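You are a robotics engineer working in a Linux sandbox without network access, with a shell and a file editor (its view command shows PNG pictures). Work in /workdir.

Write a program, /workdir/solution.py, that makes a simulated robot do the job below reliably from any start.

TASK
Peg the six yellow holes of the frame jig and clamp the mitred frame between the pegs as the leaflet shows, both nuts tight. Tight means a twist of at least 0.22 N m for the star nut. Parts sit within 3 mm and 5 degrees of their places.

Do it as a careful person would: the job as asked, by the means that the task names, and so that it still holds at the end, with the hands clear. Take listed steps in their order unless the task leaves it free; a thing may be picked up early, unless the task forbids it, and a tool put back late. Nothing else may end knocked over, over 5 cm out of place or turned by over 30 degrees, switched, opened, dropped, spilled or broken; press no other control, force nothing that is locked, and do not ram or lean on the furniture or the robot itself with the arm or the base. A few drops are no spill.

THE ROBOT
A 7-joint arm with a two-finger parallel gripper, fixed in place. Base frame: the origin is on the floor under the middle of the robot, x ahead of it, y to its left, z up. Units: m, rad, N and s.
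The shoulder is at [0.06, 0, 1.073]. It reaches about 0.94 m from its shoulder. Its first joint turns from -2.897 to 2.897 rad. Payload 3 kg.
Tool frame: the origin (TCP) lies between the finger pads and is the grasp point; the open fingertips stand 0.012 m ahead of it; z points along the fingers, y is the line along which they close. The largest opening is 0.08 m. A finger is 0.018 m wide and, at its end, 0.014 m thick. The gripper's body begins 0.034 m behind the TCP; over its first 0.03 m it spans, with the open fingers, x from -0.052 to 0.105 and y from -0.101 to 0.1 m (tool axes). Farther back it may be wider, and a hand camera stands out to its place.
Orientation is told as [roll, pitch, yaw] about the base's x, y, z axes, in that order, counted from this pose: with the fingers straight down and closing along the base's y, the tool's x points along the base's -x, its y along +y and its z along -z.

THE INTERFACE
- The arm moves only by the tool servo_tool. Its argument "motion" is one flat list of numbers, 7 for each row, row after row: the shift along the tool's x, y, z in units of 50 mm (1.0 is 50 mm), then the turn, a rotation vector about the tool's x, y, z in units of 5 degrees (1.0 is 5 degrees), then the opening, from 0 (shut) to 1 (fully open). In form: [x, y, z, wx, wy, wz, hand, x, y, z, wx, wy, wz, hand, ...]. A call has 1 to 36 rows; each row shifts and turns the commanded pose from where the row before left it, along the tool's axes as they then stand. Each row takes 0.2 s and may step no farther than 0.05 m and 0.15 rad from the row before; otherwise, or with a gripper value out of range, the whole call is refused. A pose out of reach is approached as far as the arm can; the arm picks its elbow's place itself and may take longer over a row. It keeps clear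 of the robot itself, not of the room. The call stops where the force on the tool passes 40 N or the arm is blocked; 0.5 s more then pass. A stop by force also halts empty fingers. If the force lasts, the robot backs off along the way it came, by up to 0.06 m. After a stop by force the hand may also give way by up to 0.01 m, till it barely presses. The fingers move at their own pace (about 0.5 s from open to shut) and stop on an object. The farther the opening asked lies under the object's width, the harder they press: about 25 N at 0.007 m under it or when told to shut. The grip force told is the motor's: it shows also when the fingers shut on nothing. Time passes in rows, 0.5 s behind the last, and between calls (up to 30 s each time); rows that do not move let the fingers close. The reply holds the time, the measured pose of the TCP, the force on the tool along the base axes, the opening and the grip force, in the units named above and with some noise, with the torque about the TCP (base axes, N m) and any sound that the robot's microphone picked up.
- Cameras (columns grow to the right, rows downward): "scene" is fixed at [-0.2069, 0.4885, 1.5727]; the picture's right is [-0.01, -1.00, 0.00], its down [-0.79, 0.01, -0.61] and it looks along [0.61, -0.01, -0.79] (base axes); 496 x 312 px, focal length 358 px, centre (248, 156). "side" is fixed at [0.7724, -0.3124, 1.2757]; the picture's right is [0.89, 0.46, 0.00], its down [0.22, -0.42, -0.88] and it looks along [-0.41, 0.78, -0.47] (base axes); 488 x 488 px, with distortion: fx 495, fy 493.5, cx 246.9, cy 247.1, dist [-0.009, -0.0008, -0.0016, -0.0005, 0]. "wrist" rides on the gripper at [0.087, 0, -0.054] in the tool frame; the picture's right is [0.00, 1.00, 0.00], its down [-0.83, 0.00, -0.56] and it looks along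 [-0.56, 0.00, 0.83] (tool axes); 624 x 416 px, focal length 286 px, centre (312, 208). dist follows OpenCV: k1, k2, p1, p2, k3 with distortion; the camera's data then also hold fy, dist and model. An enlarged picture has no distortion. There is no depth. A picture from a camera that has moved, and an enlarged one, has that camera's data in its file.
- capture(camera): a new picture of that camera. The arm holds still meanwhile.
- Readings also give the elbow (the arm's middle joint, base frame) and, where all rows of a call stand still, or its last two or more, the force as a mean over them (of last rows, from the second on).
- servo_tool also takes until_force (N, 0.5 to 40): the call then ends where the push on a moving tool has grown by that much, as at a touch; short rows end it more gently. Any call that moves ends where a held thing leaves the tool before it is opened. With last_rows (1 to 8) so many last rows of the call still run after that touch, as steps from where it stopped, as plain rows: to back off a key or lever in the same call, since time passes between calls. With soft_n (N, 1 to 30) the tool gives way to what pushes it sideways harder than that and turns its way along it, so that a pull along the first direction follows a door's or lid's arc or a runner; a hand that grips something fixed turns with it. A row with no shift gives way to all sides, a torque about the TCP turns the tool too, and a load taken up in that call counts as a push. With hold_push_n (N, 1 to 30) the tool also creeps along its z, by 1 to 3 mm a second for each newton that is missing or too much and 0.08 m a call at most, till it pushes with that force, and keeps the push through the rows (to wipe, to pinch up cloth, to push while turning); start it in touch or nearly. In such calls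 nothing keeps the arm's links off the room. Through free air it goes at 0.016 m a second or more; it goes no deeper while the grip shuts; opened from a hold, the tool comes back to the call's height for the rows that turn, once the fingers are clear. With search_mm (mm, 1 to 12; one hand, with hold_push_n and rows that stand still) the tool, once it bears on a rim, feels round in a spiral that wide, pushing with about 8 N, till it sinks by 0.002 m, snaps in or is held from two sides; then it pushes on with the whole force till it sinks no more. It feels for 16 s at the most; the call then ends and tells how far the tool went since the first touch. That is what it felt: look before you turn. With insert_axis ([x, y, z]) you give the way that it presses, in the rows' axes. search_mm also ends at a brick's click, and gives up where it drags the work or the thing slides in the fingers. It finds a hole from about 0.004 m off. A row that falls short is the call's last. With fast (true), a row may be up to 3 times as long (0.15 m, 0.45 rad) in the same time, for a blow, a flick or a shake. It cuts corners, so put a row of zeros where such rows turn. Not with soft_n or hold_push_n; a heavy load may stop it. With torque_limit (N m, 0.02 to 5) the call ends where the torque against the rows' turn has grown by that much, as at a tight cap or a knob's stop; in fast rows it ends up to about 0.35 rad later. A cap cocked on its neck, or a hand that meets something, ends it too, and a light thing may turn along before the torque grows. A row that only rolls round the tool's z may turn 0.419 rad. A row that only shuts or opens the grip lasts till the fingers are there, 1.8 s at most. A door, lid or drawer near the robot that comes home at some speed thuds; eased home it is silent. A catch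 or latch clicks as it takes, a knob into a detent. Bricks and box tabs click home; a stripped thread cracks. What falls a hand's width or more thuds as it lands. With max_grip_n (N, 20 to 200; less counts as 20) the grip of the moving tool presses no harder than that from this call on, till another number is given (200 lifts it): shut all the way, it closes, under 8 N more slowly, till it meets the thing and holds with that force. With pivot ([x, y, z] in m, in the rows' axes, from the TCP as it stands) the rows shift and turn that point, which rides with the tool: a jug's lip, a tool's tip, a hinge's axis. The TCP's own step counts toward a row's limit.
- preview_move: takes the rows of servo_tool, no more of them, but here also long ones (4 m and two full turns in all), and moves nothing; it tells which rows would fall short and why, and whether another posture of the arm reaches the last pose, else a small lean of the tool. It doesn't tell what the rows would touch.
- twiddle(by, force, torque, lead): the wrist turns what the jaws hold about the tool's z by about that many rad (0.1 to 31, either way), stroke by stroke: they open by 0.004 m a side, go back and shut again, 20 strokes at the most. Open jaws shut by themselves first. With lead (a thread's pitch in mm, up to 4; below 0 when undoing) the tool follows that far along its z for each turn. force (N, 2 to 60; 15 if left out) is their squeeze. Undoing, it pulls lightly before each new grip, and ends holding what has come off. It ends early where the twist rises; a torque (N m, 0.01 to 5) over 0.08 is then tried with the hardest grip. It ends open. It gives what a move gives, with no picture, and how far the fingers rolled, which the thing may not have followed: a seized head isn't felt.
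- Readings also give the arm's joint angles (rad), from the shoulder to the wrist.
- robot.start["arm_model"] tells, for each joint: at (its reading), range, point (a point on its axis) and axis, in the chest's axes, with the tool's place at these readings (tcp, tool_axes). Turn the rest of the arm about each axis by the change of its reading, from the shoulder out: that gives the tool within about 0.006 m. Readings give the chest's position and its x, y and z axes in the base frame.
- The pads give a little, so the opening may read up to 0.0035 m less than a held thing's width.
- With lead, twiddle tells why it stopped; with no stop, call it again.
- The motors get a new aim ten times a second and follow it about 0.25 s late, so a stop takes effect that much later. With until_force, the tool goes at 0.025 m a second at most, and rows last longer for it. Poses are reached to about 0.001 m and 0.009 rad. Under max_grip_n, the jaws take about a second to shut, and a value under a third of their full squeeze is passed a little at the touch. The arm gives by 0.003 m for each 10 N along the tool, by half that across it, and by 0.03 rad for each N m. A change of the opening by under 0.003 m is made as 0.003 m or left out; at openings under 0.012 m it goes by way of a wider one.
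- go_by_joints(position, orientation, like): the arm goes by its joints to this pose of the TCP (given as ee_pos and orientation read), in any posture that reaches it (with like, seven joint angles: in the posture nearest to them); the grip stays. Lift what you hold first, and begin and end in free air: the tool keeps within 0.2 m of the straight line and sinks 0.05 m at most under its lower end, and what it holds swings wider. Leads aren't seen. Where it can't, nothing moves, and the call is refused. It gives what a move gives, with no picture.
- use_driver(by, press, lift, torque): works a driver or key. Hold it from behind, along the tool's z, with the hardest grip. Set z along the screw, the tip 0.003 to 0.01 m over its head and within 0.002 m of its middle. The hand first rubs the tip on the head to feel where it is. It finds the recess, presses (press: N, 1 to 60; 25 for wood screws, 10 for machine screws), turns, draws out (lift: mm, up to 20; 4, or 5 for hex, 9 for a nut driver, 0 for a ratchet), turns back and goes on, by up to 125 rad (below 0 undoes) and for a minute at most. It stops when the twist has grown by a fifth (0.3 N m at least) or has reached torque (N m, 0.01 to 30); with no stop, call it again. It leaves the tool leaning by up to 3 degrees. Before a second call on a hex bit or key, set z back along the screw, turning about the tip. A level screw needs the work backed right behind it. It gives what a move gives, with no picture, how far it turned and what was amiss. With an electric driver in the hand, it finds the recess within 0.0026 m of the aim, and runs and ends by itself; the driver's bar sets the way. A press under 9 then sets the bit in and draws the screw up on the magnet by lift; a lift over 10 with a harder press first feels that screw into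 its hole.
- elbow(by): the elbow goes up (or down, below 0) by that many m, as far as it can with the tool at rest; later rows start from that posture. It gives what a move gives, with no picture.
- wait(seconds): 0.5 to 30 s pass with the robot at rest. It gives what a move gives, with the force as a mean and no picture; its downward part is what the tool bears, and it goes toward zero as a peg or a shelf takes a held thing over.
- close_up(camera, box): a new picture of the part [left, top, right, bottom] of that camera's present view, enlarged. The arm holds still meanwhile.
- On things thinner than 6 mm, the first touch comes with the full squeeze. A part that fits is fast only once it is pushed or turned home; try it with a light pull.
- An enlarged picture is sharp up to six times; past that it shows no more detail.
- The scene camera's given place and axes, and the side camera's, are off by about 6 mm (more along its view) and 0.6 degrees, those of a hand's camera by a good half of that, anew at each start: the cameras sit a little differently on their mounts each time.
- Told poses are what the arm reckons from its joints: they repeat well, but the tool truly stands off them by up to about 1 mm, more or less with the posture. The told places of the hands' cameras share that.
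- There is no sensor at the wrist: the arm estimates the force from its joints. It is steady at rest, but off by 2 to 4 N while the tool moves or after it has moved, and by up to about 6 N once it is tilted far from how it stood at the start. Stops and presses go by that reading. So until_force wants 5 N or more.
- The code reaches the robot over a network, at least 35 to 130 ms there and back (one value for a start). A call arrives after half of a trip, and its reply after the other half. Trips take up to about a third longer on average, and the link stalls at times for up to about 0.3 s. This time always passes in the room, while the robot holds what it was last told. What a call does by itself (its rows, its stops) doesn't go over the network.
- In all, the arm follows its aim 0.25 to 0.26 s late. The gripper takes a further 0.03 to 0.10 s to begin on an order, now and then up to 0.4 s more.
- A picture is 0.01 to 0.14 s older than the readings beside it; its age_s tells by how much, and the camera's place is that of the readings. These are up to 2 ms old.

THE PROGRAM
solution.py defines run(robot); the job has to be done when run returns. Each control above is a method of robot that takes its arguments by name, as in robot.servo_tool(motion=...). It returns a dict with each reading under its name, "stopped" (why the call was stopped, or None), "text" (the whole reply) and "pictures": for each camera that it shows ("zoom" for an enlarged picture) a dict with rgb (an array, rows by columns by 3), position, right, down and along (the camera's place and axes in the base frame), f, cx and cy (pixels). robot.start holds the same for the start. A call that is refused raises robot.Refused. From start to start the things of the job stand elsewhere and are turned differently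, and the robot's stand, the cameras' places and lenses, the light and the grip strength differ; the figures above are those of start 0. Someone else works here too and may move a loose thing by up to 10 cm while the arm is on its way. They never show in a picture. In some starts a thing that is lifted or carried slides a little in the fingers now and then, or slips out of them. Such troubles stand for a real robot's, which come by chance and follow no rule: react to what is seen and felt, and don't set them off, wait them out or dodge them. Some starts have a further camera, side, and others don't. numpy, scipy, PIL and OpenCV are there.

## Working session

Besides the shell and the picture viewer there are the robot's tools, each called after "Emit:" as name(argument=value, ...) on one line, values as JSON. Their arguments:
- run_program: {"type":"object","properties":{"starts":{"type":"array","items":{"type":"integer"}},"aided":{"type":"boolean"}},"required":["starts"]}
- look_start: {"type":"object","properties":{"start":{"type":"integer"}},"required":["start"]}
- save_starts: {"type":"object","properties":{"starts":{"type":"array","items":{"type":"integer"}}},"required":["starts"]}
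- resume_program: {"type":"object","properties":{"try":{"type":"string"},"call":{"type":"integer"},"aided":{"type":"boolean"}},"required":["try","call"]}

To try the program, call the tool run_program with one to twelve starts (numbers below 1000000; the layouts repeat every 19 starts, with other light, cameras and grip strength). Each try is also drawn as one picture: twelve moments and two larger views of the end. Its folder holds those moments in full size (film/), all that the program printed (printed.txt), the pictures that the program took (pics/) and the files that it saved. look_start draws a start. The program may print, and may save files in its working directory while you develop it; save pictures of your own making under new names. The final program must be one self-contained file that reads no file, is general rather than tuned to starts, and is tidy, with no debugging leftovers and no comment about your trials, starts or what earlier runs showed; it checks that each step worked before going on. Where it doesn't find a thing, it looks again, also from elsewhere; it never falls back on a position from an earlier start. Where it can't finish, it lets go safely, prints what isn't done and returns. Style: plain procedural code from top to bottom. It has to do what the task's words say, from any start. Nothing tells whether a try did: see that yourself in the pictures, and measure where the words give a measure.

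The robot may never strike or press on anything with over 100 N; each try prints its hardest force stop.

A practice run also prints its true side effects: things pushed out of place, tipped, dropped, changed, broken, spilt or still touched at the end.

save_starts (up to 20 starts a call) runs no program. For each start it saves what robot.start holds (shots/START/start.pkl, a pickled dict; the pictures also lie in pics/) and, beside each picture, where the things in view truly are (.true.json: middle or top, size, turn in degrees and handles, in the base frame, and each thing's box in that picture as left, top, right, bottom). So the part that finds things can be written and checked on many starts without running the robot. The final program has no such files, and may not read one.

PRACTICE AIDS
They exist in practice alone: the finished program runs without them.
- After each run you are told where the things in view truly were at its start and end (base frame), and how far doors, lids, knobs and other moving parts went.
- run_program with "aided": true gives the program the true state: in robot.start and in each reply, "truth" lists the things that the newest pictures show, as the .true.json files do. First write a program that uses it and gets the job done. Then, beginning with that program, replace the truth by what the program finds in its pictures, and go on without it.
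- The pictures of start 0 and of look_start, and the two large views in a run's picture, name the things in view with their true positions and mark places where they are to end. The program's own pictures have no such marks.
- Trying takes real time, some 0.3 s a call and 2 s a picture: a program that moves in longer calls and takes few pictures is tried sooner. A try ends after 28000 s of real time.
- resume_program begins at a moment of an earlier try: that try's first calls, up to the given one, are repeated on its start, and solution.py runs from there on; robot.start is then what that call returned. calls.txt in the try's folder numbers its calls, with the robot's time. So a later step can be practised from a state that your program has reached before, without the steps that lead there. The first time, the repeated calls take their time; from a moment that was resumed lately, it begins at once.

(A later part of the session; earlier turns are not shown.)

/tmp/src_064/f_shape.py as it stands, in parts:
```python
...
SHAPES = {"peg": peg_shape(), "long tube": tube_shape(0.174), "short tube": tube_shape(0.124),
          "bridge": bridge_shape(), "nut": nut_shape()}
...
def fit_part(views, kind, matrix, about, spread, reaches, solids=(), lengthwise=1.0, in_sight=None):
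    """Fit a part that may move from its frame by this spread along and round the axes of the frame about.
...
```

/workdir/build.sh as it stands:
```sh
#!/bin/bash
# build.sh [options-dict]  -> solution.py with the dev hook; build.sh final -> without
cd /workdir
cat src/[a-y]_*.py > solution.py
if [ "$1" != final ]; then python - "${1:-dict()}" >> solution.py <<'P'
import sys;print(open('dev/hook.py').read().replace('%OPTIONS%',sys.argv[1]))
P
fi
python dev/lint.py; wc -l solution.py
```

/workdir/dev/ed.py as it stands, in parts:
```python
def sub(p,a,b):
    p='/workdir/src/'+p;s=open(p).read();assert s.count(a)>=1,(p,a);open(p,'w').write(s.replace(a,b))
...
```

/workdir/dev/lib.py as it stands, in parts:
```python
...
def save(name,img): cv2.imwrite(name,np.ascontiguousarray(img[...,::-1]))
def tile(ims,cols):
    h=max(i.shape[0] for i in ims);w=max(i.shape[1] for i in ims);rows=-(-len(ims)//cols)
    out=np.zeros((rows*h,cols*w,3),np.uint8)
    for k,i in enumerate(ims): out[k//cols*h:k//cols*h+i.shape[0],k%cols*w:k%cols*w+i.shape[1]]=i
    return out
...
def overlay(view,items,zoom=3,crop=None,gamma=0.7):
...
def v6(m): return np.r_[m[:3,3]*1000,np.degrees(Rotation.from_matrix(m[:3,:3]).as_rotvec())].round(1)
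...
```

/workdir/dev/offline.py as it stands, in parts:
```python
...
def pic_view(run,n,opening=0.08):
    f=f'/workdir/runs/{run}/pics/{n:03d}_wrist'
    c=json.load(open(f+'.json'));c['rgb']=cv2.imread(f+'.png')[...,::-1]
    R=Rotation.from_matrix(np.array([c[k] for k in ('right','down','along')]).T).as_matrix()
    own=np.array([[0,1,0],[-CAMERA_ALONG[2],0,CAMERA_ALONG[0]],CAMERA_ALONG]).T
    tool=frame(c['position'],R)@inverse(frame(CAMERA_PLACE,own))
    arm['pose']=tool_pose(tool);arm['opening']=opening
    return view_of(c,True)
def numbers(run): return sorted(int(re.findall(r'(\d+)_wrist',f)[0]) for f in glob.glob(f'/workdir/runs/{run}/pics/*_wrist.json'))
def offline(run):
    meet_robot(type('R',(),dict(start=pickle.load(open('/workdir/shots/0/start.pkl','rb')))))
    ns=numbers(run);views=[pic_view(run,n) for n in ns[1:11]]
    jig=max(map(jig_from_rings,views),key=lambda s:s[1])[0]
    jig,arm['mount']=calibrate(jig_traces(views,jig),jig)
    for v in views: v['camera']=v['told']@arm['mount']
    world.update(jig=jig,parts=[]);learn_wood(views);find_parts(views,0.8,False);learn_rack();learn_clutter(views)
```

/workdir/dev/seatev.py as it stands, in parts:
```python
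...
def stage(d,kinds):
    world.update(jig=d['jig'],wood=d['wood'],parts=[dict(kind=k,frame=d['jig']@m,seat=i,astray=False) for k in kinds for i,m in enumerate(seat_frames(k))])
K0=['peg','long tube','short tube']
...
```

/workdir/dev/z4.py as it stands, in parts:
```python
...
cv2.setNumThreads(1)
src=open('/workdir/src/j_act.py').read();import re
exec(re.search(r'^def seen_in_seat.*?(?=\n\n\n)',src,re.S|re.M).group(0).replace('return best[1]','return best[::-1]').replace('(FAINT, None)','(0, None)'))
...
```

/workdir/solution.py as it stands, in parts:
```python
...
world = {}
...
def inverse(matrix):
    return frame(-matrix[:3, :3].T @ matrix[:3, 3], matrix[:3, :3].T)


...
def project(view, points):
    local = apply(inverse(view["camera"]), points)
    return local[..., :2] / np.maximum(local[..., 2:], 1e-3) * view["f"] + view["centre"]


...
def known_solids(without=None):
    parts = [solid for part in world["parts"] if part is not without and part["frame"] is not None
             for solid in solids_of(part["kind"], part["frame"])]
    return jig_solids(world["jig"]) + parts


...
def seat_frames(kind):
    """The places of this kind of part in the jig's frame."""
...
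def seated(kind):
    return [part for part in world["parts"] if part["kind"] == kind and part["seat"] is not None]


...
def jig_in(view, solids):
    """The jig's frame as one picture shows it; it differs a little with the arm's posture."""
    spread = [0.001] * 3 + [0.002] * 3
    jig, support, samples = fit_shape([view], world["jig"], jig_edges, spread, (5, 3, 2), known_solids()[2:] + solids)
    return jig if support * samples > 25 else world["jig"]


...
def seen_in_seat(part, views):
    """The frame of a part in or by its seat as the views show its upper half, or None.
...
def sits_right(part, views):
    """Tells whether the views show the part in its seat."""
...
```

View /workdir/runs/064_start1040/film.png

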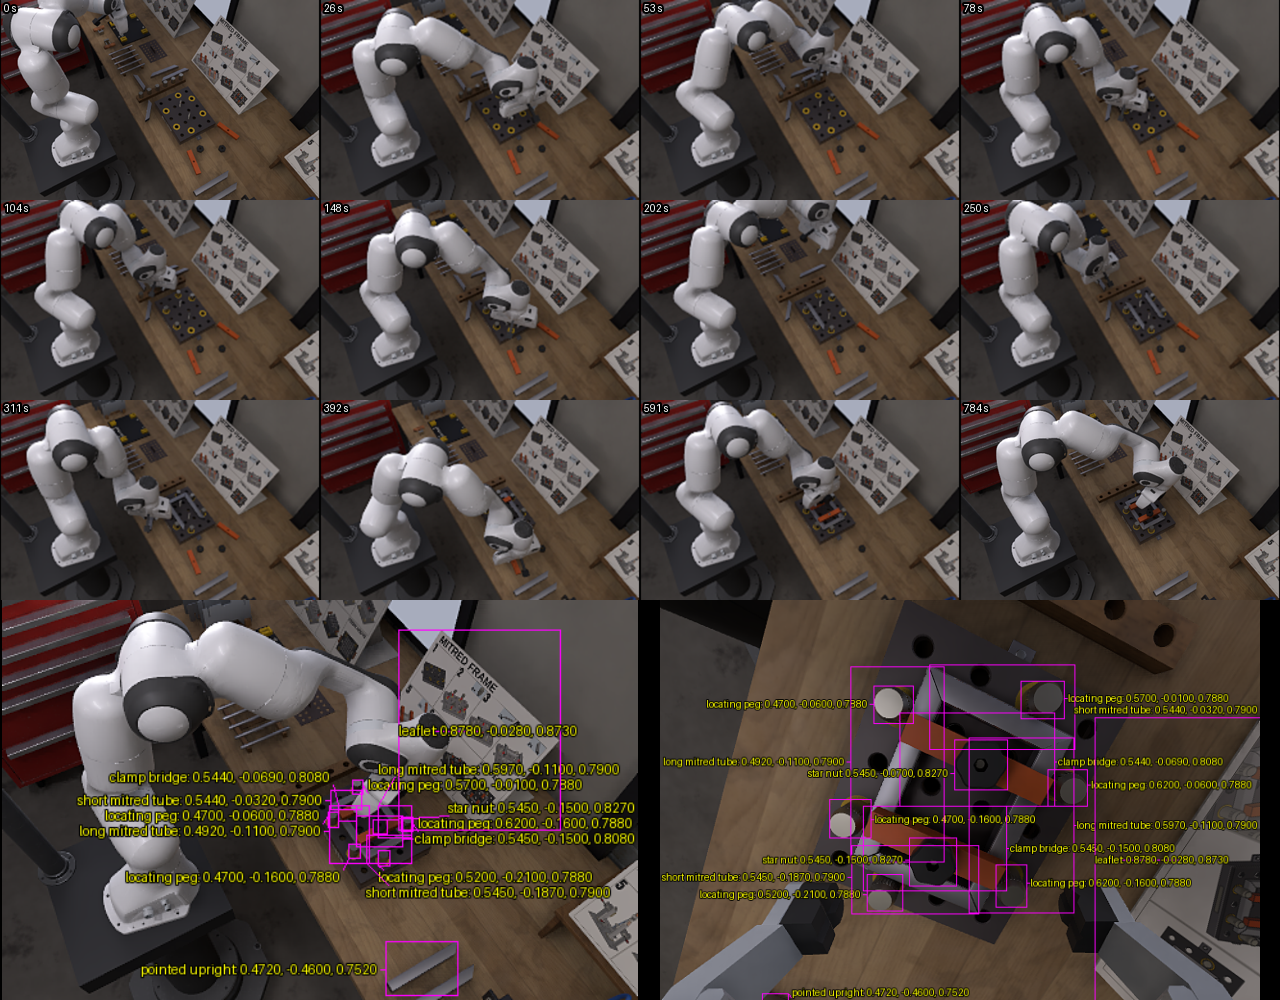

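```bash
cd /workdir && grep -n "def sits_right" -A62 solution.py && cat dev/seatev2.py && cat dev/offline.py
```

```text
2041:def sits_right(part, views):
2042-    """Tells whether the views show the part in its seat."""
2043-    matrix = seen_in_seat(part, views)
2044-    if matrix is None:
2045-        return False
2046-    off = inverse(jig_in(views[0], []) @ seat_frames(part["kind"])[part["seat"]]) @ matrix
2047-    half = 0 if part["kind"] in ROUND else SHAPES[part["kind"]]["length"] / 2
2048-    _, askew, lifted = np.abs(off[:3, 3]) + np.abs(off[:3, 0]) * half
2049-    limit = 0.003 if part["kind"] == "short tube" else 0.0026
2050-    return np.linalg.norm(off[:2, 3]) < limit and askew < 0.0036 and lifted < 0.008
2051-
2052-
2053-def loosen(*parts):
2054-    """Count seated parts of one kind as astray, and with them the parts that lie on them or between their mitres."""
2055-    kinds = {"long tube": ("short tube", "bridge"), "short tube": ("bridge",)}.get(parts[0]["kind"], ())
2056-    for part in itertools.chain(parts, *map(seated, kinds)):
2057-        part.update(seat=None, astray=True)
2058-
2059-
2060-def check_seat(part, views):
2061-    """Where the views do not show a part in its seat, look from more sides; if it is not there, it counts as loose again."""
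2062-    if sits_right(part, views):
2063-        return
2064-    views = views_round(part["frame"][:3, 3], 0.22, 3)
2065-    matrix = seen_in_seat(part, views)
2066-    half_hidden = matrix is None and part["kind"] == "long tube" and seated("bridge")
2067-    if not (half_hidden or sits_right(part, views)):
2068-        loosen(part)
2069-        part["frame"] = matrix
2070-        if matrix is None:
2071-            forget(part)
2072-        raise Trouble(f"the {part['kind']} is not in its place")
2073-
2074-
2075-def free_bridges():
2076-    return [bridge for bridge in seated("bridge") if all(nut["seat"] != bridge["seat"] for nut in seated("nut"))]
2077-
2078-
2079-def check_frame():
2080-    """Look that the tubes and bridges are still in their seats, as far as no nut clamps them yet."""
2081-    free = free_bridges() + ([] if seated("nut") else seated("short tube") + seated("long tube"))
2082-    views = views_round(world["jig"][:3, 3], 0.25, 3) if free else []
2083-    for part in free:
2084-        check_seat(part, views)
2085-
2086-
2087-# ---------------------------------------------------------------- the job
2088-
2089-def fit_next(kind):
2090-    """Seat the handiest loose part of this kind, or set it upright, or bring an awkward one out."""
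2091-    loose = [part for part in world["parts"] if part["kind"] == kind and part["seat"] is None]
2092-    loose = [part for part in loose if part["astray"] or tumbled(part)] or loose
2093-    if not loose:
2094-        raise Trouble(f"a {kind} is missing")
2095-    (cost, *plan), part = min(((best_grip(part, height_maps(part), True), part) for part in loose), key=lambda entry: entry[0][0])
2096-    if cost > 4 and any(map(bring_out, loose)):
2097-        return
2098-    if cost == math.inf:
2099-        in_frame = (np.abs(apply(inverse(world["jig"]), part["frame"][:3, 3])) < [0.07, 0.045, 0.04]).all()
2100-        if in_frame and free_bridges():
2101-            loosen(*free_bridges())
2102-        else:
2103-            give_up_on(part)
exec(open('/workdir/dev/seatev.py').read().split('def probe')[0])
import re
OLD={}; src=open('/tmp/src_062/j_act.py').read()
old=dict(globals()); exec(src[src.index('def seen_in_seat'):src.index('def loosen')],old)
_fp=fit_part; S=[]
def fit_part(*a,**k):
    r=_fp(*a,**k); S.append(r[1]); return r
def probe(p,views):
    S.clear(); m=seen_in_seat(p,views); s=max(S); ok=sits_right(p,views); ok0=old['sits_right'](p,views)
    if m is None: return (p['kind'],len(views),ok0,ok,s,0,0,0)
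    off=inverse(jig_in(views[0], []) @ seat_frames(p["kind"])[p["seat"]]) @ m
    _,a,l=np.abs(off[:3,3])+np.abs(off[:3,0])*SHAPES[p['kind']]['length']/2
    return (p['kind'],len(views),ok0,ok,s,np.linalg.norm(off[:2,3])*1000,a*1000,l*1000)
def one(f):
    d=pickle.load(open(f,'rb')); out=[]; run=d['run'][-4:]
    sts=(K0[:2],K0,K0+['bridge'],K0+['bridge','nut'])
    if run in('1001','1012','1019','1020','1022','1025','1027','1032'): sts=(None,None,None,sts[3])
    for k,((i,views),(j,v),kinds) in enumerate(zip(d['triples'],d['single'],sts)):
        if kinds is None: continue
        stage(d,kinds); out+=[(run,i,k,*probe(p,views)) for p in world['parts'] if 'tube' in p['kind']]
        if k<2:
            L=seated(kinds[-1])
            if k==0: p=min(L,key=lambda p:np.linalg.norm(p['frame'][:3,3]-v['camera'][:3,3]-0.2*v['camera'][:3,2])); v=dict(v,opening=0.08)
            else: p=min(L,key=lambda p:np.linalg.norm((p['frame']-v['tool'])[:2,3]))
            if k==0 or np.linalg.norm((p['frame']-v['tool'])[:3,3])<0.08: out.append((run,j,k,*probe(p,[v])))
    if 'all' in d:
        A=d['all']
        for ids,kinds in(([57],K0),([61,62,63],K0),([64,65,66],K0),([73,74,75],K0+['bridge']),([76,77,78],K0+['bridge'])):
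            stage(d,kinds); out.append(('BAD',ids[0],9,*probe(seated('short tube')[0],[A[k] for k in ids])))
    return out
if __name__=='__main__':
    with mp.Pool(2) as P: R=sum(P.map(one,[f for f in sorted(glob.glob('/tmp/seat_0*.pkl')) if '1005' not in f],1),[])
    for key in sorted({r[2:5] for r in R if r[0]!='BAD'}):
        G=[r for r in R if r[2:5]==key and not (r[0]=='1020' and not r[5])]; A=np.array([r[5:] for r in G],float)
        print(key,len(G),'old ok',A[:,0].sum(),'new ok',A[:,1].sum(),'min support',A[:,2].min().round(2),'max xy/askew/lift',A[:,3:].max(0).round(1))
    for r in R:
        if not(r[5] and r[6]) or r[0]=='BAD': print(*[round(x,2) if isinstance(x,float) else x for x in r])
exec(open('/workdir/dev/lib.py').read())
import re
def pic_view(run,n,opening=0.08):
    f=f'/workdir/runs/{run}/pics/{n:03d}_wrist'
    c=json.load(open(f+'.json'));c['rgb']=cv2.imread(f+'.png')[...,::-1]
    R=Rotation.from_matrix(np.array([c[k] for k in ('right','down','along')]).T).as_matrix()
    own=np.array([[0,1,0],[-CAMERA_ALONG[2],0,CAMERA_ALONG[0]],CAMERA_ALONG]).T
    tool=frame(c['position'],R)@inverse(frame(CAMERA_PLACE,own))
    arm['pose']=tool_pose(tool);arm['opening']=opening
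    return view_of(c,True)
def numbers(run): return sorted(int(re.findall(r'(\d+)_wrist',f)[0]) for f in glob.glob(f'/workdir/runs/{run}/pics/*_wrist.json'))
def offline(run):
    meet_robot(type('R',(),dict(start=pickle.load(open('/workdir/shots/0/start.pkl','rb')))))
    ns=numbers(run);views=[pic_view(run,n) for n in ns[1:11]]
    jig=max(map(jig_from_rings,views),key=lambda s:s[1])[0]
    jig,arm['mount']=calibrate(jig_traces(views,jig),jig)
    for v in views: v['camera']=v['told']@arm['mount']
    world.update(jig=jig,parts=[]);learn_wood(views);find_parts(views,0.8,False);learn_rack();learn_clutter(views)
```

```bash
cd /workdir && sed -n 2015,2040p solution.py && cat dev/seatev.py | head -60 && cat dev/lib.py
```

```text
        spread = [0.001, 0.005, 0.002, 1e-6, 0.05, 0.3]
        steps += [[0, 0, 0.009, 0, end * 0.018 / length, 0] for end in (-1, 1)]
    for step, along in itertools.product(steps if views else (), (0, -0.005, 0.005, -0.01, 0.01) if slides else (0,)):
        guess = part["frame"] @ frame([along, 0, 0]) @ nudge(step)
        matrix, support, _ = fit_part(views, kind, guess, guess, spread, (6, 3, 2), solids, in_sight=upper)
        if slides:
            support = (support + fit_part(views, kind, matrix, matrix, [1e-6] * 6, (2,), solids, 0, upper)[1]) / 2
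        best = max(best, (support - 10 * displacement(kind, guess, part["frame"]), matrix), key=lambda fit: fit[0])
        if best[0] > SURE:
            break
    return along_mitres(part, best[1], views) if kind == "short tube" and len(views) > 1 and best[0] > FAINT else best[1]


def along_mitres(part, matrix, views):
    """This frame of a short tube, shifted along the tube to where the views show the lines of its mitres."""
    def on_top(_, points):
        return points[:, 2] > part["frame"][2, 3] + 0.005

    solids, fits = higher(known_solids(part)[2:], frame([0, 0, 0.012]) @ part["frame"]), []
    for along in (0, -0.0025, 0.0025, -0.005, 0.005):
        guess = matrix @ frame([along, 0, 0])
        fitted, support, _ = fit_part(views, part["kind"], guess, guess, [0.002] + [1e-6] * 5, (3, 2), solids, 0, on_top)
        fits.append((support - 10 * displacement(part["kind"], fitted, matrix), fitted))
    return max([(0.5, matrix), *fits], key=lambda fit: fit[0])[1]


exec(open('/workdir/dev/offline.py').read())
import os, multiprocessing as mp
meet_robot(type('R',(),dict(start=pickle.load(open('/workdir/shots/0/start.pkl','rb')))))
def stage(d,kinds):
    world.update(jig=d['jig'],wood=d['wood'],parts=[dict(kind=k,frame=d['jig']@m,seat=i,astray=False) for k in kinds for i,m in enumerate(seat_frames(k))])
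K0=['peg','long tube','short tube']
def probe(part,views):
    kind=part['kind'];L=SHAPES[kind]['length']
    def upper(_, points): return points[:, 2] > part["frame"][2, 3]
    solids=higher(known_solids(part)[2:], part["frame"])
    flat=fit_part(views,kind,part['frame'],part['frame'],[1e-6,0.005,0.0002,1e-6,1e-6,0.3],(6,3,2),solids,in_sight=upper)
    res=[]
    for end,h in [(1,0)]+list(itertools.product((1,-1),(0.008,0.016,0.022))):
        g=part['frame']@nudge([0,0,h/2,0,-end*h/L,0])
        def up(_,p): return apply(inverse(g),p)[:,2]>0
        m,s,n=fit_part(views,kind,g,g,[0.003,0.003,0.003,0.03,0.06,0.06],(6,3,2),solids,in_sight=up)
        off=inverse(part['frame'])@m
        res.append((round(s,2),round((off[2,3]+abs(off[2,0])*L/2)*1000)))
    hi=max([r for r in res if r[1]>5],default=(0,0)); lo=max([r for r in res if r[1]<=5],default=(0,0))
    return f"{flat[1]:.2f}/{lo[0]:.2f}/{hi[0]:.2f}@{hi[1]:<2d}"
def one(f):
    d=pickle.load(open(f,'rb')); out=d['run'][-4:]+' '
    for (i,views),kinds in zip(d['triples'][-3:],(K0,K0+['bridge'],K0+['bridge','nut'])):
        stage(d,kinds); out+=f'| {i:3d} '+' '.join(probe(p,views) for p in seated('short tube'))
    i,v=d['single'][-3]; stage(d,K0)
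    p=min(seated('short tube'),key=lambda p:np.linalg.norm((p['frame']-v['tool'])[:2,3]))
    if np.linalg.norm((p['frame']-v['tool'])[:3,3])<0.08: out+=' | one '+probe(p,[v])
    if 'all' in d:
        A=d['all']
        for ids,kinds in(([57],K0),([61,62,63],K0),([64,65,66],K0),([73,74,75],K0+['bridge']),([76,77,78],K0+['bridge'])):
            stage(d,kinds); out+=f'\n    {ids} '+' '.join(probe(p,[A[k] for k in ids]) for p in seated('short tube'))
    return out
if __name__=='__main__':
    with mp.Pool(2) as P:
        for o in P.map(one,[f for f in sorted(glob.glob('/tmp/seat_0*.pkl')) if '1005' not in f],1): print(o)
import sys,pickle,time,glob,json;sys.path.insert(0,'/workdir')
for f in sorted(glob.glob('/workdir/src/[a-y]_*.py')): exec(compile(open(f).read(),f,'exec'))
from tr import truth
np.set_printoptions(suppress=True,linewidth=200)
def load_survey(i):
    p=sorted(glob.glob(f'/workdir/runs/*_start{i}/survey.pkl'))[-1]
    d=pickle.load(open(p,'rb'));arm.clear();world.clear();arm.update(d['arm']);return d
def true_jig(i):
    T=truth(i%19);P=np.array([t['centre'] for t in T if 'peg' in t['name']]);yaw=[t['yaw'] for t in T if 'peg' in t['name']][0]
    K=level_frame(*P.mean(0)[:2],0,np.radians(yaw));return K@frame([0.195,0.02,0.78])
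def save(name,img): cv2.imwrite(name,np.ascontiguousarray(img[...,::-1]))
def tile(ims,cols):
    h=max(i.shape[0] for i in ims);w=max(i.shape[1] for i in ims);rows=-(-len(ims)//cols)
    out=np.zeros((rows*h,cols*w,3),np.uint8)
    for k,i in enumerate(ims): out[k//cols*h:k//cols*h+i.shape[0],k%cols*w:k%cols*w+i.shape[1]]=i
    return out
KIND={'locating peg':'peg','long mitred tube':'long tube','short mitred tube':'short tube','clamp bridge':'bridge','star nut':'nut'}
def true_parts(T):
    return [(KIND[t['name']],level_frame(*t['centre'],np.radians(t['yaw']+(90 if t['name'] in('clamp bridge','star nut') else 0)))) for t in T if t['name'] in KIND]
def overlay(view,items,zoom=3,crop=None,gamma=0.7):
    im=cv2.resize((255*(view['rgb']/255)**gamma).astype(np.uint8),None,fx=zoom,fy=zoom,interpolation=cv2.INTER_CUBIC)
    for kind,m in items:
        e=jig_edges() if kind=='jig' else edges_of(kind)(view,m)
        for u,v in (project(view,apply(m,e[:,:3]))+0.5)*zoom-0.5:
            if abs(u)<1e4 and abs(v)<1e4: cv2.circle(im,(int(round(u)),int(round(v))),1 if zoom>3 else 0,(0,255,0),-1)
    if crop:
        x,y,h=crop;x=int(np.clip(x,h,624-h));y=int(np.clip(y,h,416-h));im=im[(y-h)*zoom:(y+h)*zoom,(x-h)*zoom:(x+h)*zoom]
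    return im
def setup(i):
    d=load_survey(i);J,M=calibrate(d['views'],d['jig']);arm['mount']=M
    for v in d['views']: v['camera']=v['told']@M
    world.update(jig=J,parts=[],knocks=[]);learn_wood(d['views']);return d['views']
PERIOD={'peg':1e-6,'nut':math.pi/3,'bridge':math.pi}
def compare(kind,m,TP):
    t=min((x for k,x in TP if k==kind),key=lambda x:np.linalg.norm(x[:3,3]-m[:3,3]))
    return np.r_[(m[:3,3]-t[:3,3])*1000,np.degrees(wrap(heading(m)-heading(t),PERIOD.get(kind,2*math.pi)))]
def describe(g):
    if g is None or g[1] is None: return 'NONE'
    c,G,o=g;p=Rotation.from_matrix(G[:3,:3]@FINGERS_DOWN).as_euler('xyz');return f'c{c:.1f} s{G[0,3]*1000:.0f} p{p[1]:.2f} o{o*1000:.0f}'
def map_image():
    m=height_maps();im=np.dstack([(m['narrow'][::2,::2]+0.04)*2500,(m['top'][::2,::2]+0.04)*2500,world['bench']*90.]);return np.clip(im,0,255).astype(np.uint8)[::-1]
def records(run,name='views'):
    out=[]
    with open((glob.glob(f'/workdir/runs/{run}/{name}.pkl')+glob.glob(f'/workdir/runs/{run}*/{name}.pkl'))[0],'rb') as f:
        while True:
            try: out.append(pickle.load(f))
            except EOFError: return out
def enter(r):
    arm.clear();world.clear();arm.update(upper_arm=.3266,forearm=.39277,kink=.21167);arm.update(r['arm']);world.update({'knocks':[],'doubts':[],'second_survey':[]});world.update(r['world'])
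    if 'view' in r:
        v=dict(r['view']);v['rgb']=cv2.imdecode(v['rgb'],1);return v
def v6(m): return np.r_[m[:3,3]*1000,np.degrees(Rotation.from_matrix(m[:3,:3]).as_rotvec())].round(1)
def truth_rel(r,J,word=''):
    return [(t['name'][:5],*(apply(inverse(J),t['centre'])*1000).round(1).tolist(),round(t['yaw']-math.degrees(heading(J))),t['tilt']) for t in r['truth'] or [] if word in t['name'] and t['name'] in KIND]
def held_frame(v): return v['tool']@inverse(arm['held']['grip'])
def run_survey(run):
    RR=records(run);views=[enter(r) for r in RR[:8]];enter(records(run,'states')[0]);world.pop('rack',None);world.pop('clutter',None)
    for v in views: v['camera']=v['told']@arm['mount']
    world['parts']=[];return views
def rel(m): return v6(inverse(world['jig'])@m)
RUNS=['010_start0']+[f'011_start{i}' for i in range(1,5)]+[f'020_start{i}' for i in range(5,15)]
def true_of(r,kind,m):
    ts=[t for t in r['truth'] or [] if KIND.get(t['name'])==kind]
    return min(ts,key=lambda t:np.linalg.norm(t['centre']-m[:3,3])) if ts else None
```

```bash
cd /workdir && sed -n 2000,2016p solution.py && cat > dev/fa1040.py <<'EOF'
exec(open('/workdir/dev/offline.py').read())
run='064_start1040'
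offline(run)
K=['peg','long tube','short tube','bridge','nut']
world['parts']=[dict(kind=k,frame=world['jig']@m,seat=i,astray=False) for k in K for i,m in enumerate(seat_frames(k))]
ns=numbers(run)[-3:]
views=[pic_view(run,n) for n in ns]
for v in views:
    try: jig_in(v,known_solids(None)[2:])
    except Exception as e: print('jig_in',e)
_am=along_mitres
def along_mitres(part,matrix,views):
    m=_am(part,matrix,views); print('   before',v6(inverse(part['frame'])@matrix),'after',v6(inverse(part['frame'])@m)); return m
ims=[]
for p in seated('short tube')+seated('long tube'):
    m=seen_in_seat(p,views)
    print(p['kind'],p['seat'],None if m is None else v6(inverse(p['frame'])@m),sits_right(p,views))
    if p['kind']=='short tube':
        for v in views:
            u=project(v,p['frame'][None,:3,3])[0]
            ims.append(overlay(v,[(p['kind'],m if m is not None else p['frame'])],3,(u[0],u[1],80)))
save('/tmp/fa1040.png',tile(ims,3))
EOF
python3 dev/fa1040.py; grep -n "def jig_in" -A22 solution.py; grep -n "def views_round" -A25 solution.py
```

```text
    """The frame of a part in or by its seat as the views show its upper half, or None.

    A tube may lie askew. A long one can slide till both its mitres are joined; a short one can ride up on a long one.
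    """
    def upper(_, points):
        return points[:, 2] > part["frame"][2, 3]

    kind, solids, best = part["kind"], higher(known_solids(part)[2:], part["frame"]), (FAINT, None)
    slides, length = kind == "long tube" and len(seated("short tube")) < 2, SHAPES[kind]["length"]
    spread, steps = [0.005, 0.005, 0.0002, 1e-6, 1e-6, 1e-6 if kind == "peg" else 0.3], [np.zeros(6)]
    if "tube" in kind:
        spread[0] = 0.005 if slides else 1e-6
        steps += [[0, (left + right) / 2, 0, 0, 0, (right - left) / length]
                  for left, right in ((0.004, 0.004), (0, 0.005), (0.005, 0), (0.004, 0.009), (0.009, 0.004))]
    if kind == "short tube":
        spread = [0.001, 0.005, 0.002, 1e-6, 0.05, 0.3]
        steps += [[0, 0, 0.009, 0, end * 0.018 / length, 0] for end in (-1, 1)]
   before [ 0.  -1.3 -2.8  0.  -1.7  2.3] after [ 2.1 -1.2 -2.7  0.  -1.7  2.3]
   before [ 0.  -1.3 -2.8  0.  -1.7  2.3] after [ 2.1 -1.2 -2.7  0.  -1.7  2.3]
short tube 0 [ 2.1 -1.2 -2.7  0.  -1.7  2.3] False
   before [ 0.  -1.8 -3.8  0.  -0.6  0.2] after [-0.7 -1.8 -3.8  0.  -0.6  0.2]
   before [ 0.  -1.8 -3.8  0.  -0.6  0.2] after [-0.7 -1.8 -3.8  0.  -0.6  0.2]
short tube 1 [-0.7 -1.8 -3.8  0.  -0.6  0.2] True
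long tube 0 [-0.   0.2 -0.1  0.  -0.  -0. ] True
long tube 1 [-0.   0.1 -0.3  0.   0.   0.8] True
1707:def jig_in(view, solids):
1708-    """The jig's frame as one picture shows it; it differs a little with the arm's posture."""
1709-    spread = [0.001] * 3 + [0.002] * 3
1710-    jig, support, samples = fit_shape([view], world["jig"], jig_edges, spread, (5, 3, 2), known_solids()[2:] + solids)
1711-    return jig if support * samples > 25 else world["jig"]
1712-
1713-
1714-def displacement(kind, one, other):
1715-    """How far the farthest point of a part lies from itself in two frames."""
1716-    points = SHAPES[kind]["points"]
1717-    return np.linalg.norm(apply(one, points) - apply(other, points), axis=1).max()
1718-
1719-
1720-# ---------------------------------------------------------------- handling a part
1721-
1722-def feel_down(*goals):
1723-    """Move slowly through the poses, the last bit slower still, and stop at a touch. Tells whether there was none."""
1724-    before, last = [arm["aim"], *goals][-2:]
1725-    way = np.linalg.norm((last - before)[:3])
1726-    creep = [last + (before - last) * left / way for left in (0.006, 0.004, 0.002) if left < way]
1727-    arrived = move(*goals[:-1], *creep, last, step=0.005, until_force=TOUCH, pressing=True)
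1728-    check_hold()
1729-    return arrived
1613:def views_round(point, distance, count):
1614-    """Pictures of a place from up to this many sides."""
1615-    maps, options, views = height_maps(), [], []
1616-    for turn in (0, 0.9, -0.9, 1.6, -1.6):
1617-        pose = viewpoint(point, distance, azimuth(point) + turn, np.arange(0.35, -0.4, -0.1))
1618-        if pose is not None:
1619-            hand = apply(tool_frame(raised(pose, -0.02)), hand_points(FULL_OPENING))
1620-            options.append((crowding(hand, maps) + 0.1 * abs(turn), pose))
1621-    for cost, pose in sorted(options, key=lambda option: option[0])[:count]:
1622-        if cost < 2:
1623-            travel(pose, FULL_OPENING)
1624-            views.append(capture())
1625-    return views
1626-
1627-
1628-def adopt(sighted, least):
1629-    """Add to the known parts the best of these sightings that have this merit, as far as their kind is missing."""
1630-    for merit, part in sorted(sighted, key=lambda entry: -entry[0]):
1631-        if merit > least and missing(part["kind"]) and not any(
1632-                np.linalg.norm((part["frame"] - other["frame"])[:3, 3]) < 0.012 for other in world["parts"]):
1633-            world["parts"].append(part)
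1634-
1635-
1636-def survey_again():
1637-    """Take the first survey's pictures anew, note in each what has changed, and review the parts."""
1638-    views = []
```

View /tmp/fa1040.png

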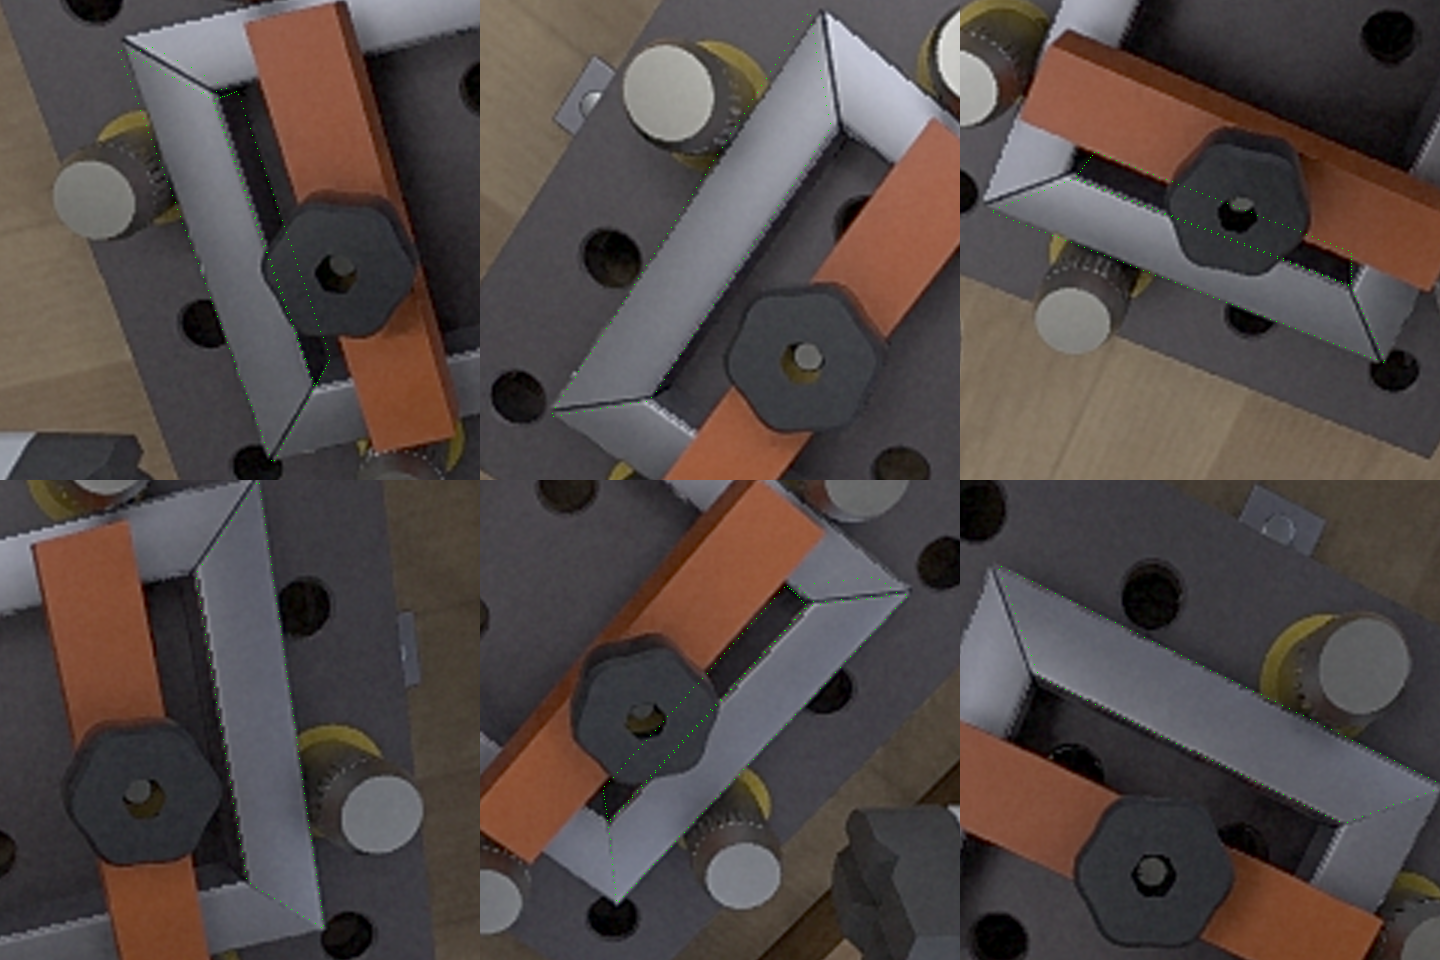

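```bash
cd /workdir && ls -t dev | head -12 && grep -l "seat_0\|seat_{" dev/*.py && cat dev/seatprep.py 2>/dev/null; ls /tmp/seat_0*.pkl | wc -l; nproc
```

```text
fa1040.py
seatev4.py
seatev3.py
do_shift.py
seatev2.py
seatev.py
seatdata.py
reg.py
do_nuts.py
offline.py
hook.py
lib.py
dev/seatdata.py
dev/seatev.py
dev/seatev2.py
dev/seatev3.py
30
2
```

```bash
cd /workdir && cat dev/seatdata.py; echo ------; cat dev/seatev3.py; echo -----; cat dev/seatev4.py; ls /tmp/seat_*.pkl | tr '\n' ' '
```

```text
exec(open('/workdir/dev/offline.py').read())
import os, multiprocessing as mp
def build(run):
    offline(run); ns=numbers(run); jig=world['jig']; V=[]
    for n in ns[11:]:
        v=pic_view(run,n); v['camera']=v['told']@arm['mount']; V.append(v)
    def aim(v,p,d): return np.linalg.norm(v['camera'][:3,3]+d*v['camera'][:3,2]-p)<0.012
    flags=[aim(v,jig[:3,3],0.25) for v in V]; T=[];i=0
    while i<len(V):
        if all(flags[i:i+3]) and i+3<=len(V): T.append(i); i+=3
        else: i+=1
    keep=lambda v:{k:x for k,x in v.items() if k in('rgb','camera','told','tool','f','cx','cy','fy','dist','on_hand','opening','centre','focal') or not isinstance(x,np.ndarray) or x.size<50}
    out=dict(run=run,jig=jig,wood=world['wood'],mount=arm['mount'],triples=[(i+11,[keep(v) for v in V[i:i+3]]) for i in T[-4:]],single=[(i+10,keep(dict(V[i-1],opening=0.026))) for i in T[-4:]])
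    if '1020' in run: out['all']={i+11:keep(v) for i,v in enumerate(V) if 55<=i+11<=98}
    pickle.dump(out,open(f'/tmp/seat_{run}.pkl','wb')); return run,[i+11 for i in T],len(ns)
if __name__=='__main__':
    runs=sorted(os.path.basename(p) for b in('058','060','062') for p in glob.glob(f'/workdir/runs/{b}_*'))
    with mp.Pool(os.cpu_count()) as P:
        print(P.map(build,runs,1))
------
exec(open('/workdir/dev/seatev.py').read().split('def probe')[0])
def along(part,views):
    m=seen_in_seat(part,views); kind='short tube'
    if m is None: return None
    solids=[s for s in known_solids(part)[2:] if s[:,2].max()>part["frame"][2,3]+0.012]
    def upper(_, points): return points[:, 2] > part["frame"][2, 3]+0.005
    R=[]
    for a in (0,-0.0025,0.0025,-0.005,0.005):
        g=m@frame([a,0,0]); f,s,n=fit_part(views,kind,g,g,[0.002]+[1e-6]*5,(3,2),solids,0,upper)
        R.append((s,(inverse(jig_in(views[0], []) @ seat_frames(kind)[part["seat"]])@f)[0,3]*1000))
    b=max(R,key=lambda r:r[0]-0.01*abs(r[1])); return round(b[1],1),round(b[0],2),round(R[0][0],2)
def one(f):
    d=pickle.load(open(f,'rb')); run=d['run'][-4:]; out=[]
    if run in('1001','1012','1019','1020','1022','1025','1027','1032'): return out
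    stage(d,K0); return [along(p,d['triples'][-3][1]) for p in seated('short tube')]
if __name__=='__main__':
    with mp.Pool(2) as P: R=sum(P.map(one,[f for f in sorted(glob.glob('/tmp/seat_0*.pkl')) if '1005' not in f],1),[])
    print(np.array(R).T)
    for s in (92,93,94,95,96,1020):
        V=[]
        with open(f'/workdir/runs/063_start{s}/views.pkl','rb') as f:
            try:
                while True: V.append(pickle.load(f))
            except EOFError: pass
        V=[v for v in V if 'check_frame' in v['tag'] and 'check_seat' not in v['tag']]
        for k in range(0,len(V),3):
            T=V[k:k+3]; world.update(T[0]['world']); arm.update(T[0]['arm'])
            if len(seated('short tube'))==2:
                views=[dict(v['view'],rgb=cv2.imdecode(v['view']['rgb'],1)) for v in T]
                for p in seated('short tube'):
                    t=min([t for t in T[0]['truth'] if t['name']=='short mitred tube'],key=lambda t:np.linalg.norm(t['centre']-p['frame'][:3,3]))
                    print(s,T[0]['n'],p['seat'],along(p,views),'true',(apply(inverse(world['jig']@seat_frames('short tube')[p['seat']]),np.array(t['centre']))*1000).round(1))
-----
exec(open('/workdir/dev/seatev.py').read().split('def probe')[0])
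def one(path):
    V=[];out=[]
    with open(path,'rb') as f:
        try:
            while True:
                v=pickle.load(f)
                if ('check_frame' in v['tag'] or 'shortcomings' in v['tag']) and 'check_seat' not in v['tag']: V.append(v)
        except Exception: pass
    for k in range(0,len(V)-2,3):
        T=V[k:k+3]
        if T[2]['n']-T[0]['n']>8 or not T[0]['truth']: continue
        world.update(T[0]['world']); arm.update(T[0]['arm'])
        views=[{a:b for a,b in dict(v['view'],rgb=cv2.imdecode(v['view']['rgb'],1)).items() if a not in('edges','tints')} for v in T]
        for p in seated('short tube'):
            ts=[t for t in T[0]['truth'] if t['name']=='short mitred tube']
            if not ts: continue
            t=min(ts,key=lambda t:np.linalg.norm(t['centre']-p['frame'][:3,3]))
            S=world['jig']@seat_frames('short tube')[p['seat']]; tr=apply(inverse(S),np.array(t['centre']))*1000
            m=seen_in_seat(p,views); e=[99,99] if m is None else (inverse(jig_in(views[0],[])@seat_frames('short tube')[p['seat']])@m)[:2,3]*1000
            out.append((path.split('/')[-2],T[0]['n'],len(seated('bridge')),sits_right(p,views),np.round(e,1),tr.round(1)))
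    return out
if __name__=='__main__':
    F=[f for b in ('063','057','056','055','054','050') for f in sorted(glob.glob(f'/workdir/runs/{b}_*/views.pkl'))]
    with mp.Pool(2) as P: R=sum(P.map(one,F,1),[])
    print(len(F),len(R),'passed',sum(r[3] for r in R))
    for r in R:
        if not r[3] or np.linalg.norm(r[5])>2.9: print(*r)
/tmp/seat_058_start1000.pkl /tmp/seat_058_start1001.pkl /tmp/seat_058_start1002.pkl /tmp/seat_058_start1003.pkl /tmp/seat_058_start1004.pkl /tmp/seat_058_start1005.pkl /tmp/seat_058_start1006.pkl /tmp/seat_058_start1007.pkl /tmp/seat_058_start1008.pkl /tmp/seat_058_start1009.pkl /tmp/seat_060_start1010.pkl /tmp/seat_060_start1011.pkl /tmp/seat_060_start1012.pkl /tmp/seat_060_start1013.pkl /tmp/seat_060_start1014.pkl /tmp/seat_060_start1015.pkl /tmp/seat_060_start1016.pkl /tmp/seat_060_start1017.pkl /tmp/seat_060_start1018.pkl /tmp/seat_060_start1019.pkl /tmp/seat_062_start1020.pkl /tmp/seat_062_start1021.pkl /tmp/seat_062_start1022.pkl /tmp/seat_062_start1023.pkl /tmp/seat_062_start1024.pkl /tmp/seat_062_start1025.pkl /tmp/seat_062_start1026.pkl /tmp/seat_062_start1027.pkl /tmp/seat_062_start1028.pkl /tmp/seat_062_start1032.pkl 
```

```bash
cd /workdir && sed -i "s/for b in('058','060','062')/for b in sys.argv[1:]/" dev/seatdata.py && time python3 dev/seatdata.py 064 && grep -n "^SURE\|^FAINT\|SURE, \|SURE =" solution.py | head
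```

```text
[('064_start1040', [39, 54, 63, 70], 73), ('064_start1041', [35, 50, 59, 66], 69), ('064_start1042', [42, 49, 58, 71, 78], 81), ('064_start1043', [35, 48, 57, 64], 67), ('064_start1044', [39, 48, 61, 68], 71), ('064_start1045', [36, 45, 54, 61], 64), ('064_start1046', [45, 54, 63, 70], 73), ('064_start1047', [35, 44, 57, 64], 67), ('064_start1048', [35, 46, 60, 69], 72), ('064_start1049', [39, 48, 57, 64], 67)]
84:SURE = 0.85
87:FAINT = 0.42
real	0m28.687s
user	0m54.668s
sys	0m1.065s
```

```bash
cd /workdir && cat > dev/seatev5.py <<'EOF'
exec(open('/workdir/dev/seatev.py').read().split('def probe')[0])
cur=seen_in_seat
src=open('/workdir/src/j_act.py').read(); body=src[src.index('def seen_in_seat'):src.index('def along_mitres')]
def variant(*pairs):
    b=body
    for x,y in pairs:
        assert x in b,x
        b=b.replace(x,y)
    g={}; exec(b,globals(),g); return g['seen_in_seat']
LINE='        if slides:\n            support ='
VA=variant((LINE,'''        if kind == "short tube" and matrix[2, 3] < part["frame"][2, 3] and not step[2]:
            matrix, support, _ = fit_part(views, kind, guess, guess, [1e-6, 0.005, 0.0002, 1e-6, 1e-6, 0.3], (6, 3, 2), solids, in_sight=upper)
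'''+LINE))
VB=variant(('        spread = [0.001, 0.005, 0.002, 1e-6, 0.05, 0.3]\n',''),
 ('guess, guess, spread, (6, 3, 2)','guess, guess, [0.001, 0.005, 0.002, 1e-6, 0.05, 0.3] if step[2] else spread, (6, 3, 2)'))
VARS=(cur,VA,VB)
def probe(p,views):
    global seen_in_seat
    out=[]
    for f in VARS:
        m=f(p,views); seen_in_seat=lambda *a:m; ok=sits_right(p,views)
        if m is None: out+=[0,9,9,9]; continue
        off=inverse(jig_in(views[0], []) @ seat_frames(p["kind"])[p["seat"]]) @ m
        _,a,l=np.abs(off[:3,3])+np.abs(off[:3,0])*SHAPES[p['kind']]['length']/2
        out+=[int(ok),round(np.linalg.norm(off[:2,3])*1000,1),round(a*1000,1),round(l*1000,1)]
    return (len(views),*out)
def one(f):
    d=pickle.load(open(f,'rb')); out=[]; run=d['run'][-4:]
    sts=(None,K0,K0+['bridge'],K0+['bridge','nut'])
    if run in('1001','1012','1019','1020','1022','1025','1027','1032','1042'): sts=(None,None,None,sts[3])
    for k,((i,views),(j,v),kinds) in enumerate(zip(d['triples'],d['single'],sts)):
        if kinds is None: continue
        stage(d,kinds); out+=[(run,i,k,*probe(p,views)) for p in seated('short tube')]
        if k==1:
            p=min(seated('short tube'),key=lambda p:np.linalg.norm((p['frame']-v['tool'])[:2,3]))
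            if np.linalg.norm((p['frame']-v['tool'])[:3,3])<0.08: out.append((run,j,k,*probe(p,[v])))
    if 'all' in d:
        A=d['all']
        for ids,kinds in(([57],K0),([61,62,63],K0),([64,65,66],K0),([73,74,75],K0+['bridge']),([76,77,78],K0+['bridge'])):
            stage(d,kinds); out.append(('BAD',ids[0],9,*probe(seated('short tube')[0],[A[k] for k in ids])))
    return out
if __name__=='__main__':
    with mp.Pool(2) as P: R=sum(P.map(one,[f for f in sorted(glob.glob('/tmp/seat_0*.pkl')) if '1005' not in f],1),[])
    for key in sorted({r[2:4] for r in R if r[0]!='BAD'}):
        G=[r for r in R if r[2:4]==key and r[0]!='1020']; A=np.array([r[4:] for r in G],float)
        print(key,len(G),*[f"| ok {A[:,k].sum():.0f} max {A[:,k+1:k+4].max(0)} p90 {np.percentile(A[:,k+1:k+4],90,axis=0).round(1)}" for k in range(0,4*len(VARS),4)])
    for r in R:
        if not all(r[4::4]) or r[0]=='BAD': print(*r)
EOF
time python3 dev/seatev5.py
```

```text
(1, 1) 29 | ok 29 max [1.5 2.7 7.8] p90 [1.2 1.4 4. ] | ok 29 max [1.6 3.  0.6] p90 [1.3 1.9 0.6] | ok 29 max [1.6 3.  0.6] p90 [1.3 1.9 0.6]
(1, 3) 60 | ok 60 max [2.3 2.2 3.1] p90 [1.9 1.6 2.6] | ok 60 max [2.1 1.9 3.1] p90 [1.5 1.5 0.7] | ok 60 max [2.1 1.9 1. ] p90 [1.5 1.5 0.6]
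(2, 3) 60 | ok 60 max [2.5 3.5 4.5] p90 [2.  1.6 3.5] | ok 60 max [2.2 2.1 4.3] p90 [1.7 1.7 1. ] | ok 60 max [2.5 2.1 1.1] p90 [1.6 1.7 0.9]
(3, 3) 76 | ok 75 max [2.7 4.1 4.9] p90 [1.9 2.  3.7] | ok 76 max [2.4 2.3 1.3] p90 [1.6 1.6 1. ] | ok 76 max [2.3 2.3 1.3] p90 [1.6 1.6 1. ]
1020 96 3 3 0 9 9 9 0 9 9 9 0 9 9 9
BAD 57 9 1 0 0.8 1.1 20.8 0 0.8 1.1 20.8 1 0.9 2.4 1.0
BAD 61 9 3 0 8.0 1.5 23.4 0 8.0 1.5 23.4 0 8.0 1.5 23.4
BAD 64 9 3 0 0.6 1.0 21.0 0 0.6 1.0 21.0 0 0.5 0.8 21.9
BAD 73 9 3 0 9 9 9 0 9 9 9 0 9 9 9
BAD 76 9 3 0 9 9 9 0 9 9 9 0 9 9 9
1040 70 3 3 0 2.7 4.1 4.1 1 0.9 2.3 0.4 1 0.9 2.3 0.4
real	0m36.708s
user	1m11.570s
sys	0m0.427s
```

```bash
cd /workdir && python3 dev/seatev4.py > /tmp/ev4_before.txt; cat > dev/do_level.py <<'EOF'
exec(open('dev/ed.py').read())
sub('j_act.py','''    A tube may lie askew. A long one can slide till both its mitres are joined; a short one can ride up on a long one.
''','''    A tube may lie askew. A long one can slide till both its mitres are joined; a short one can ride up on a long one,
    but it cannot sink into the plate.
''')
sub('j_act.py','''    if kind == "short tube":
        spread = [0.001, 0.005, 0.002, 1e-6, 0.05, 0.3]
        steps +=''','''    level = spread
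    if kind == "short tube":
        spread = [0.001, 0.005, 0.002, 1e-6, 0.05, 0.3]
        steps +=''')
sub('j_act.py','''(6, 3, 2), solids, in_sight=upper)
        if slides:
''','''(6, 3, 2), solids, in_sight=upper)
        if kind == "short tube" and not step[2] and matrix[2, 3] < guess[2, 3]:
            matrix, support, _ = fit_part(views, kind, guess, guess, level, (6, 3, 2), solids, in_sight=upper)
        if slides:
''')
EOF
python3 dev/do_level.py && ./build.sh final && grep -n "def seen_in_seat" -A34 solution.py && python3 dev/seatev4.py > /tmp/ev4_after.txt; echo BEFORE; cat /tmp/ev4_before.txt; echo AFTER; cat /tmp/ev4_after.txt; python3 dev/fa1040.py
```

```text
2192 solution.py
1999:def seen_in_seat(part, views):
2000-    """The frame of a part in or by its seat as the views show its upper half, or None.
2001-
2002-    A tube may lie askew. A long one can slide till both its mitres are joined; a short one can ride up on a long one,
2003-    but it cannot sink into the plate.
2004-    """
2005-    def upper(_, points):
2006-        return points[:, 2] > part["frame"][2, 3]
2007-
2008-    kind, solids, best = part["kind"], higher(known_solids(part)[2:], part["frame"]), (FAINT, None)
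2009-    slides, length = kind == "long tube" and len(seated("short tube")) < 2, SHAPES[kind]["length"]
2010-    spread, steps = [0.005, 0.005, 0.0002, 1e-6, 1e-6, 1e-6 if kind == "peg" else 0.3], [np.zeros(6)]
2011-    if "tube" in kind:
2012-        spread[0] = 0.005 if slides else 1e-6
2013-        steps += [[0, (left + right) / 2, 0, 0, 0, (right - left) / length]
2014-                  for left, right in ((0.004, 0.004), (0, 0.005), (0.005, 0), (0.004, 0.009), (0.009, 0.004))]
2015-    level = spread
2016-    if kind == "short tube":
2017-        spread = [0.001, 0.005, 0.002, 1e-6, 0.05, 0.3]
2018-        steps += [[0, 0, 0.009, 0, end * 0.018 / length, 0] for end in (-1, 1)]
2019-    for step, along in itertools.product(steps if views else (), (0, -0.005, 0.005, -0.01, 0.01) if slides else (0,)):
2020-        guess = part["frame"] @ frame([along, 0, 0]) @ nudge(step)
2021-        matrix, support, _ = fit_part(views, kind, guess, guess, spread, (6, 3, 2), solids, in_sight=upper)
2022-        if kind == "short tube" and not step[2] and matrix[2, 3] < guess[2, 3]:
2023-            matrix, support, _ = fit_part(views, kind, guess, guess, level, (6, 3, 2), solids, in_sight=upper)
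2024-        if slides:
2025-            support = (support + fit_part(views, kind, matrix, matrix, [1e-6] * 6, (2,), solids, 0, upper)[1]) / 2
2026-        best = max(best, (support - 10 * displacement(kind, guess, part["frame"]), matrix), key=lambda fit: fit[0])
2027-        if best[0] > SURE:
2028-            break
2029-    return along_mitres(part, best[1], views) if kind == "short tube" and len(views) > 1 and best[0] > FAINT else best[1]
2030-
2031-
2032-def along_mitres(part, matrix, views):
2033-    """This frame of a short tube, shifted along the tube to where the views show the lines of its mitres."""
BEFORE
51 18 passed 14
063_start92 175 0 True [ 2.4 -0.2] [ 4.6 -0.9  0.2]
063_start93 232 0 False [-3.   0.6] [-4.3  0.4  0.1]
063_start94 219 0 False [7.9 0.9] [ 8.6  1.4 -0. ]
063_start95 190 0 False [6.7 0.1] [ 6.5  0.1 -0.4]
063_start96 175 0 False [-4.6  0.1] [-3.8  0.1  0.3]
AFTER
51 18 passed 14
063_start92 175 0 True [ 2.5 -0.2] [ 4.6 -0.9  0.2]
063_start93 232 0 False [-3.   0.7] [-4.3  0.4  0.1]
063_start94 219 0 False [7.5 1.1] [ 8.6  1.4 -0. ]
063_start95 190 0 False [6.5 0.2] [ 6.5  0.1 -0.4]
063_start96 175 0 False [-2.9  0.6] [-3.8  0.1  0.3]
   before [-0.  -0.3 -0.3  0.   0.   1.5] after [ 0.5 -0.3 -0.3 -0.  -0.   1.5]
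   before [-0.  -0.3 -0.3  0.   0.   1.5] after [ 0.5 -0.3 -0.3 -0.  -0.   1.5]
short tube 0 [ 0.5 -0.3 -0.3 -0.  -0.   1.5] True
   before [ 0.  -0.8 -0.3  0.   0.  -0.1] after [ 0.3 -0.8 -0.3  0.  -0.  -0.1]
   before [ 0.  -0.8 -0.3  0.   0.  -0.1] after [ 0.3 -0.8 -0.3  0.  -0.  -0.1]
short tube 1 [ 0.3 -0.8 -0.3  0.  -0.  -0.1] True
long tube 0 [-0.   0.2 -0.1  0.  -0.  -0. ] True
long tube 1 [-0.   0.1 -0.3  0.   0.   0.8] True
```

```bash
cd /workdir && ./build.sh final && rm -rf /tmp/src_065 && cp -r src /tmp/src_065 && cp solution.py /tmp/solution_065.py && awk 'length>130' solution.py | wc -l
```

```text
2192 solution.py
0
```

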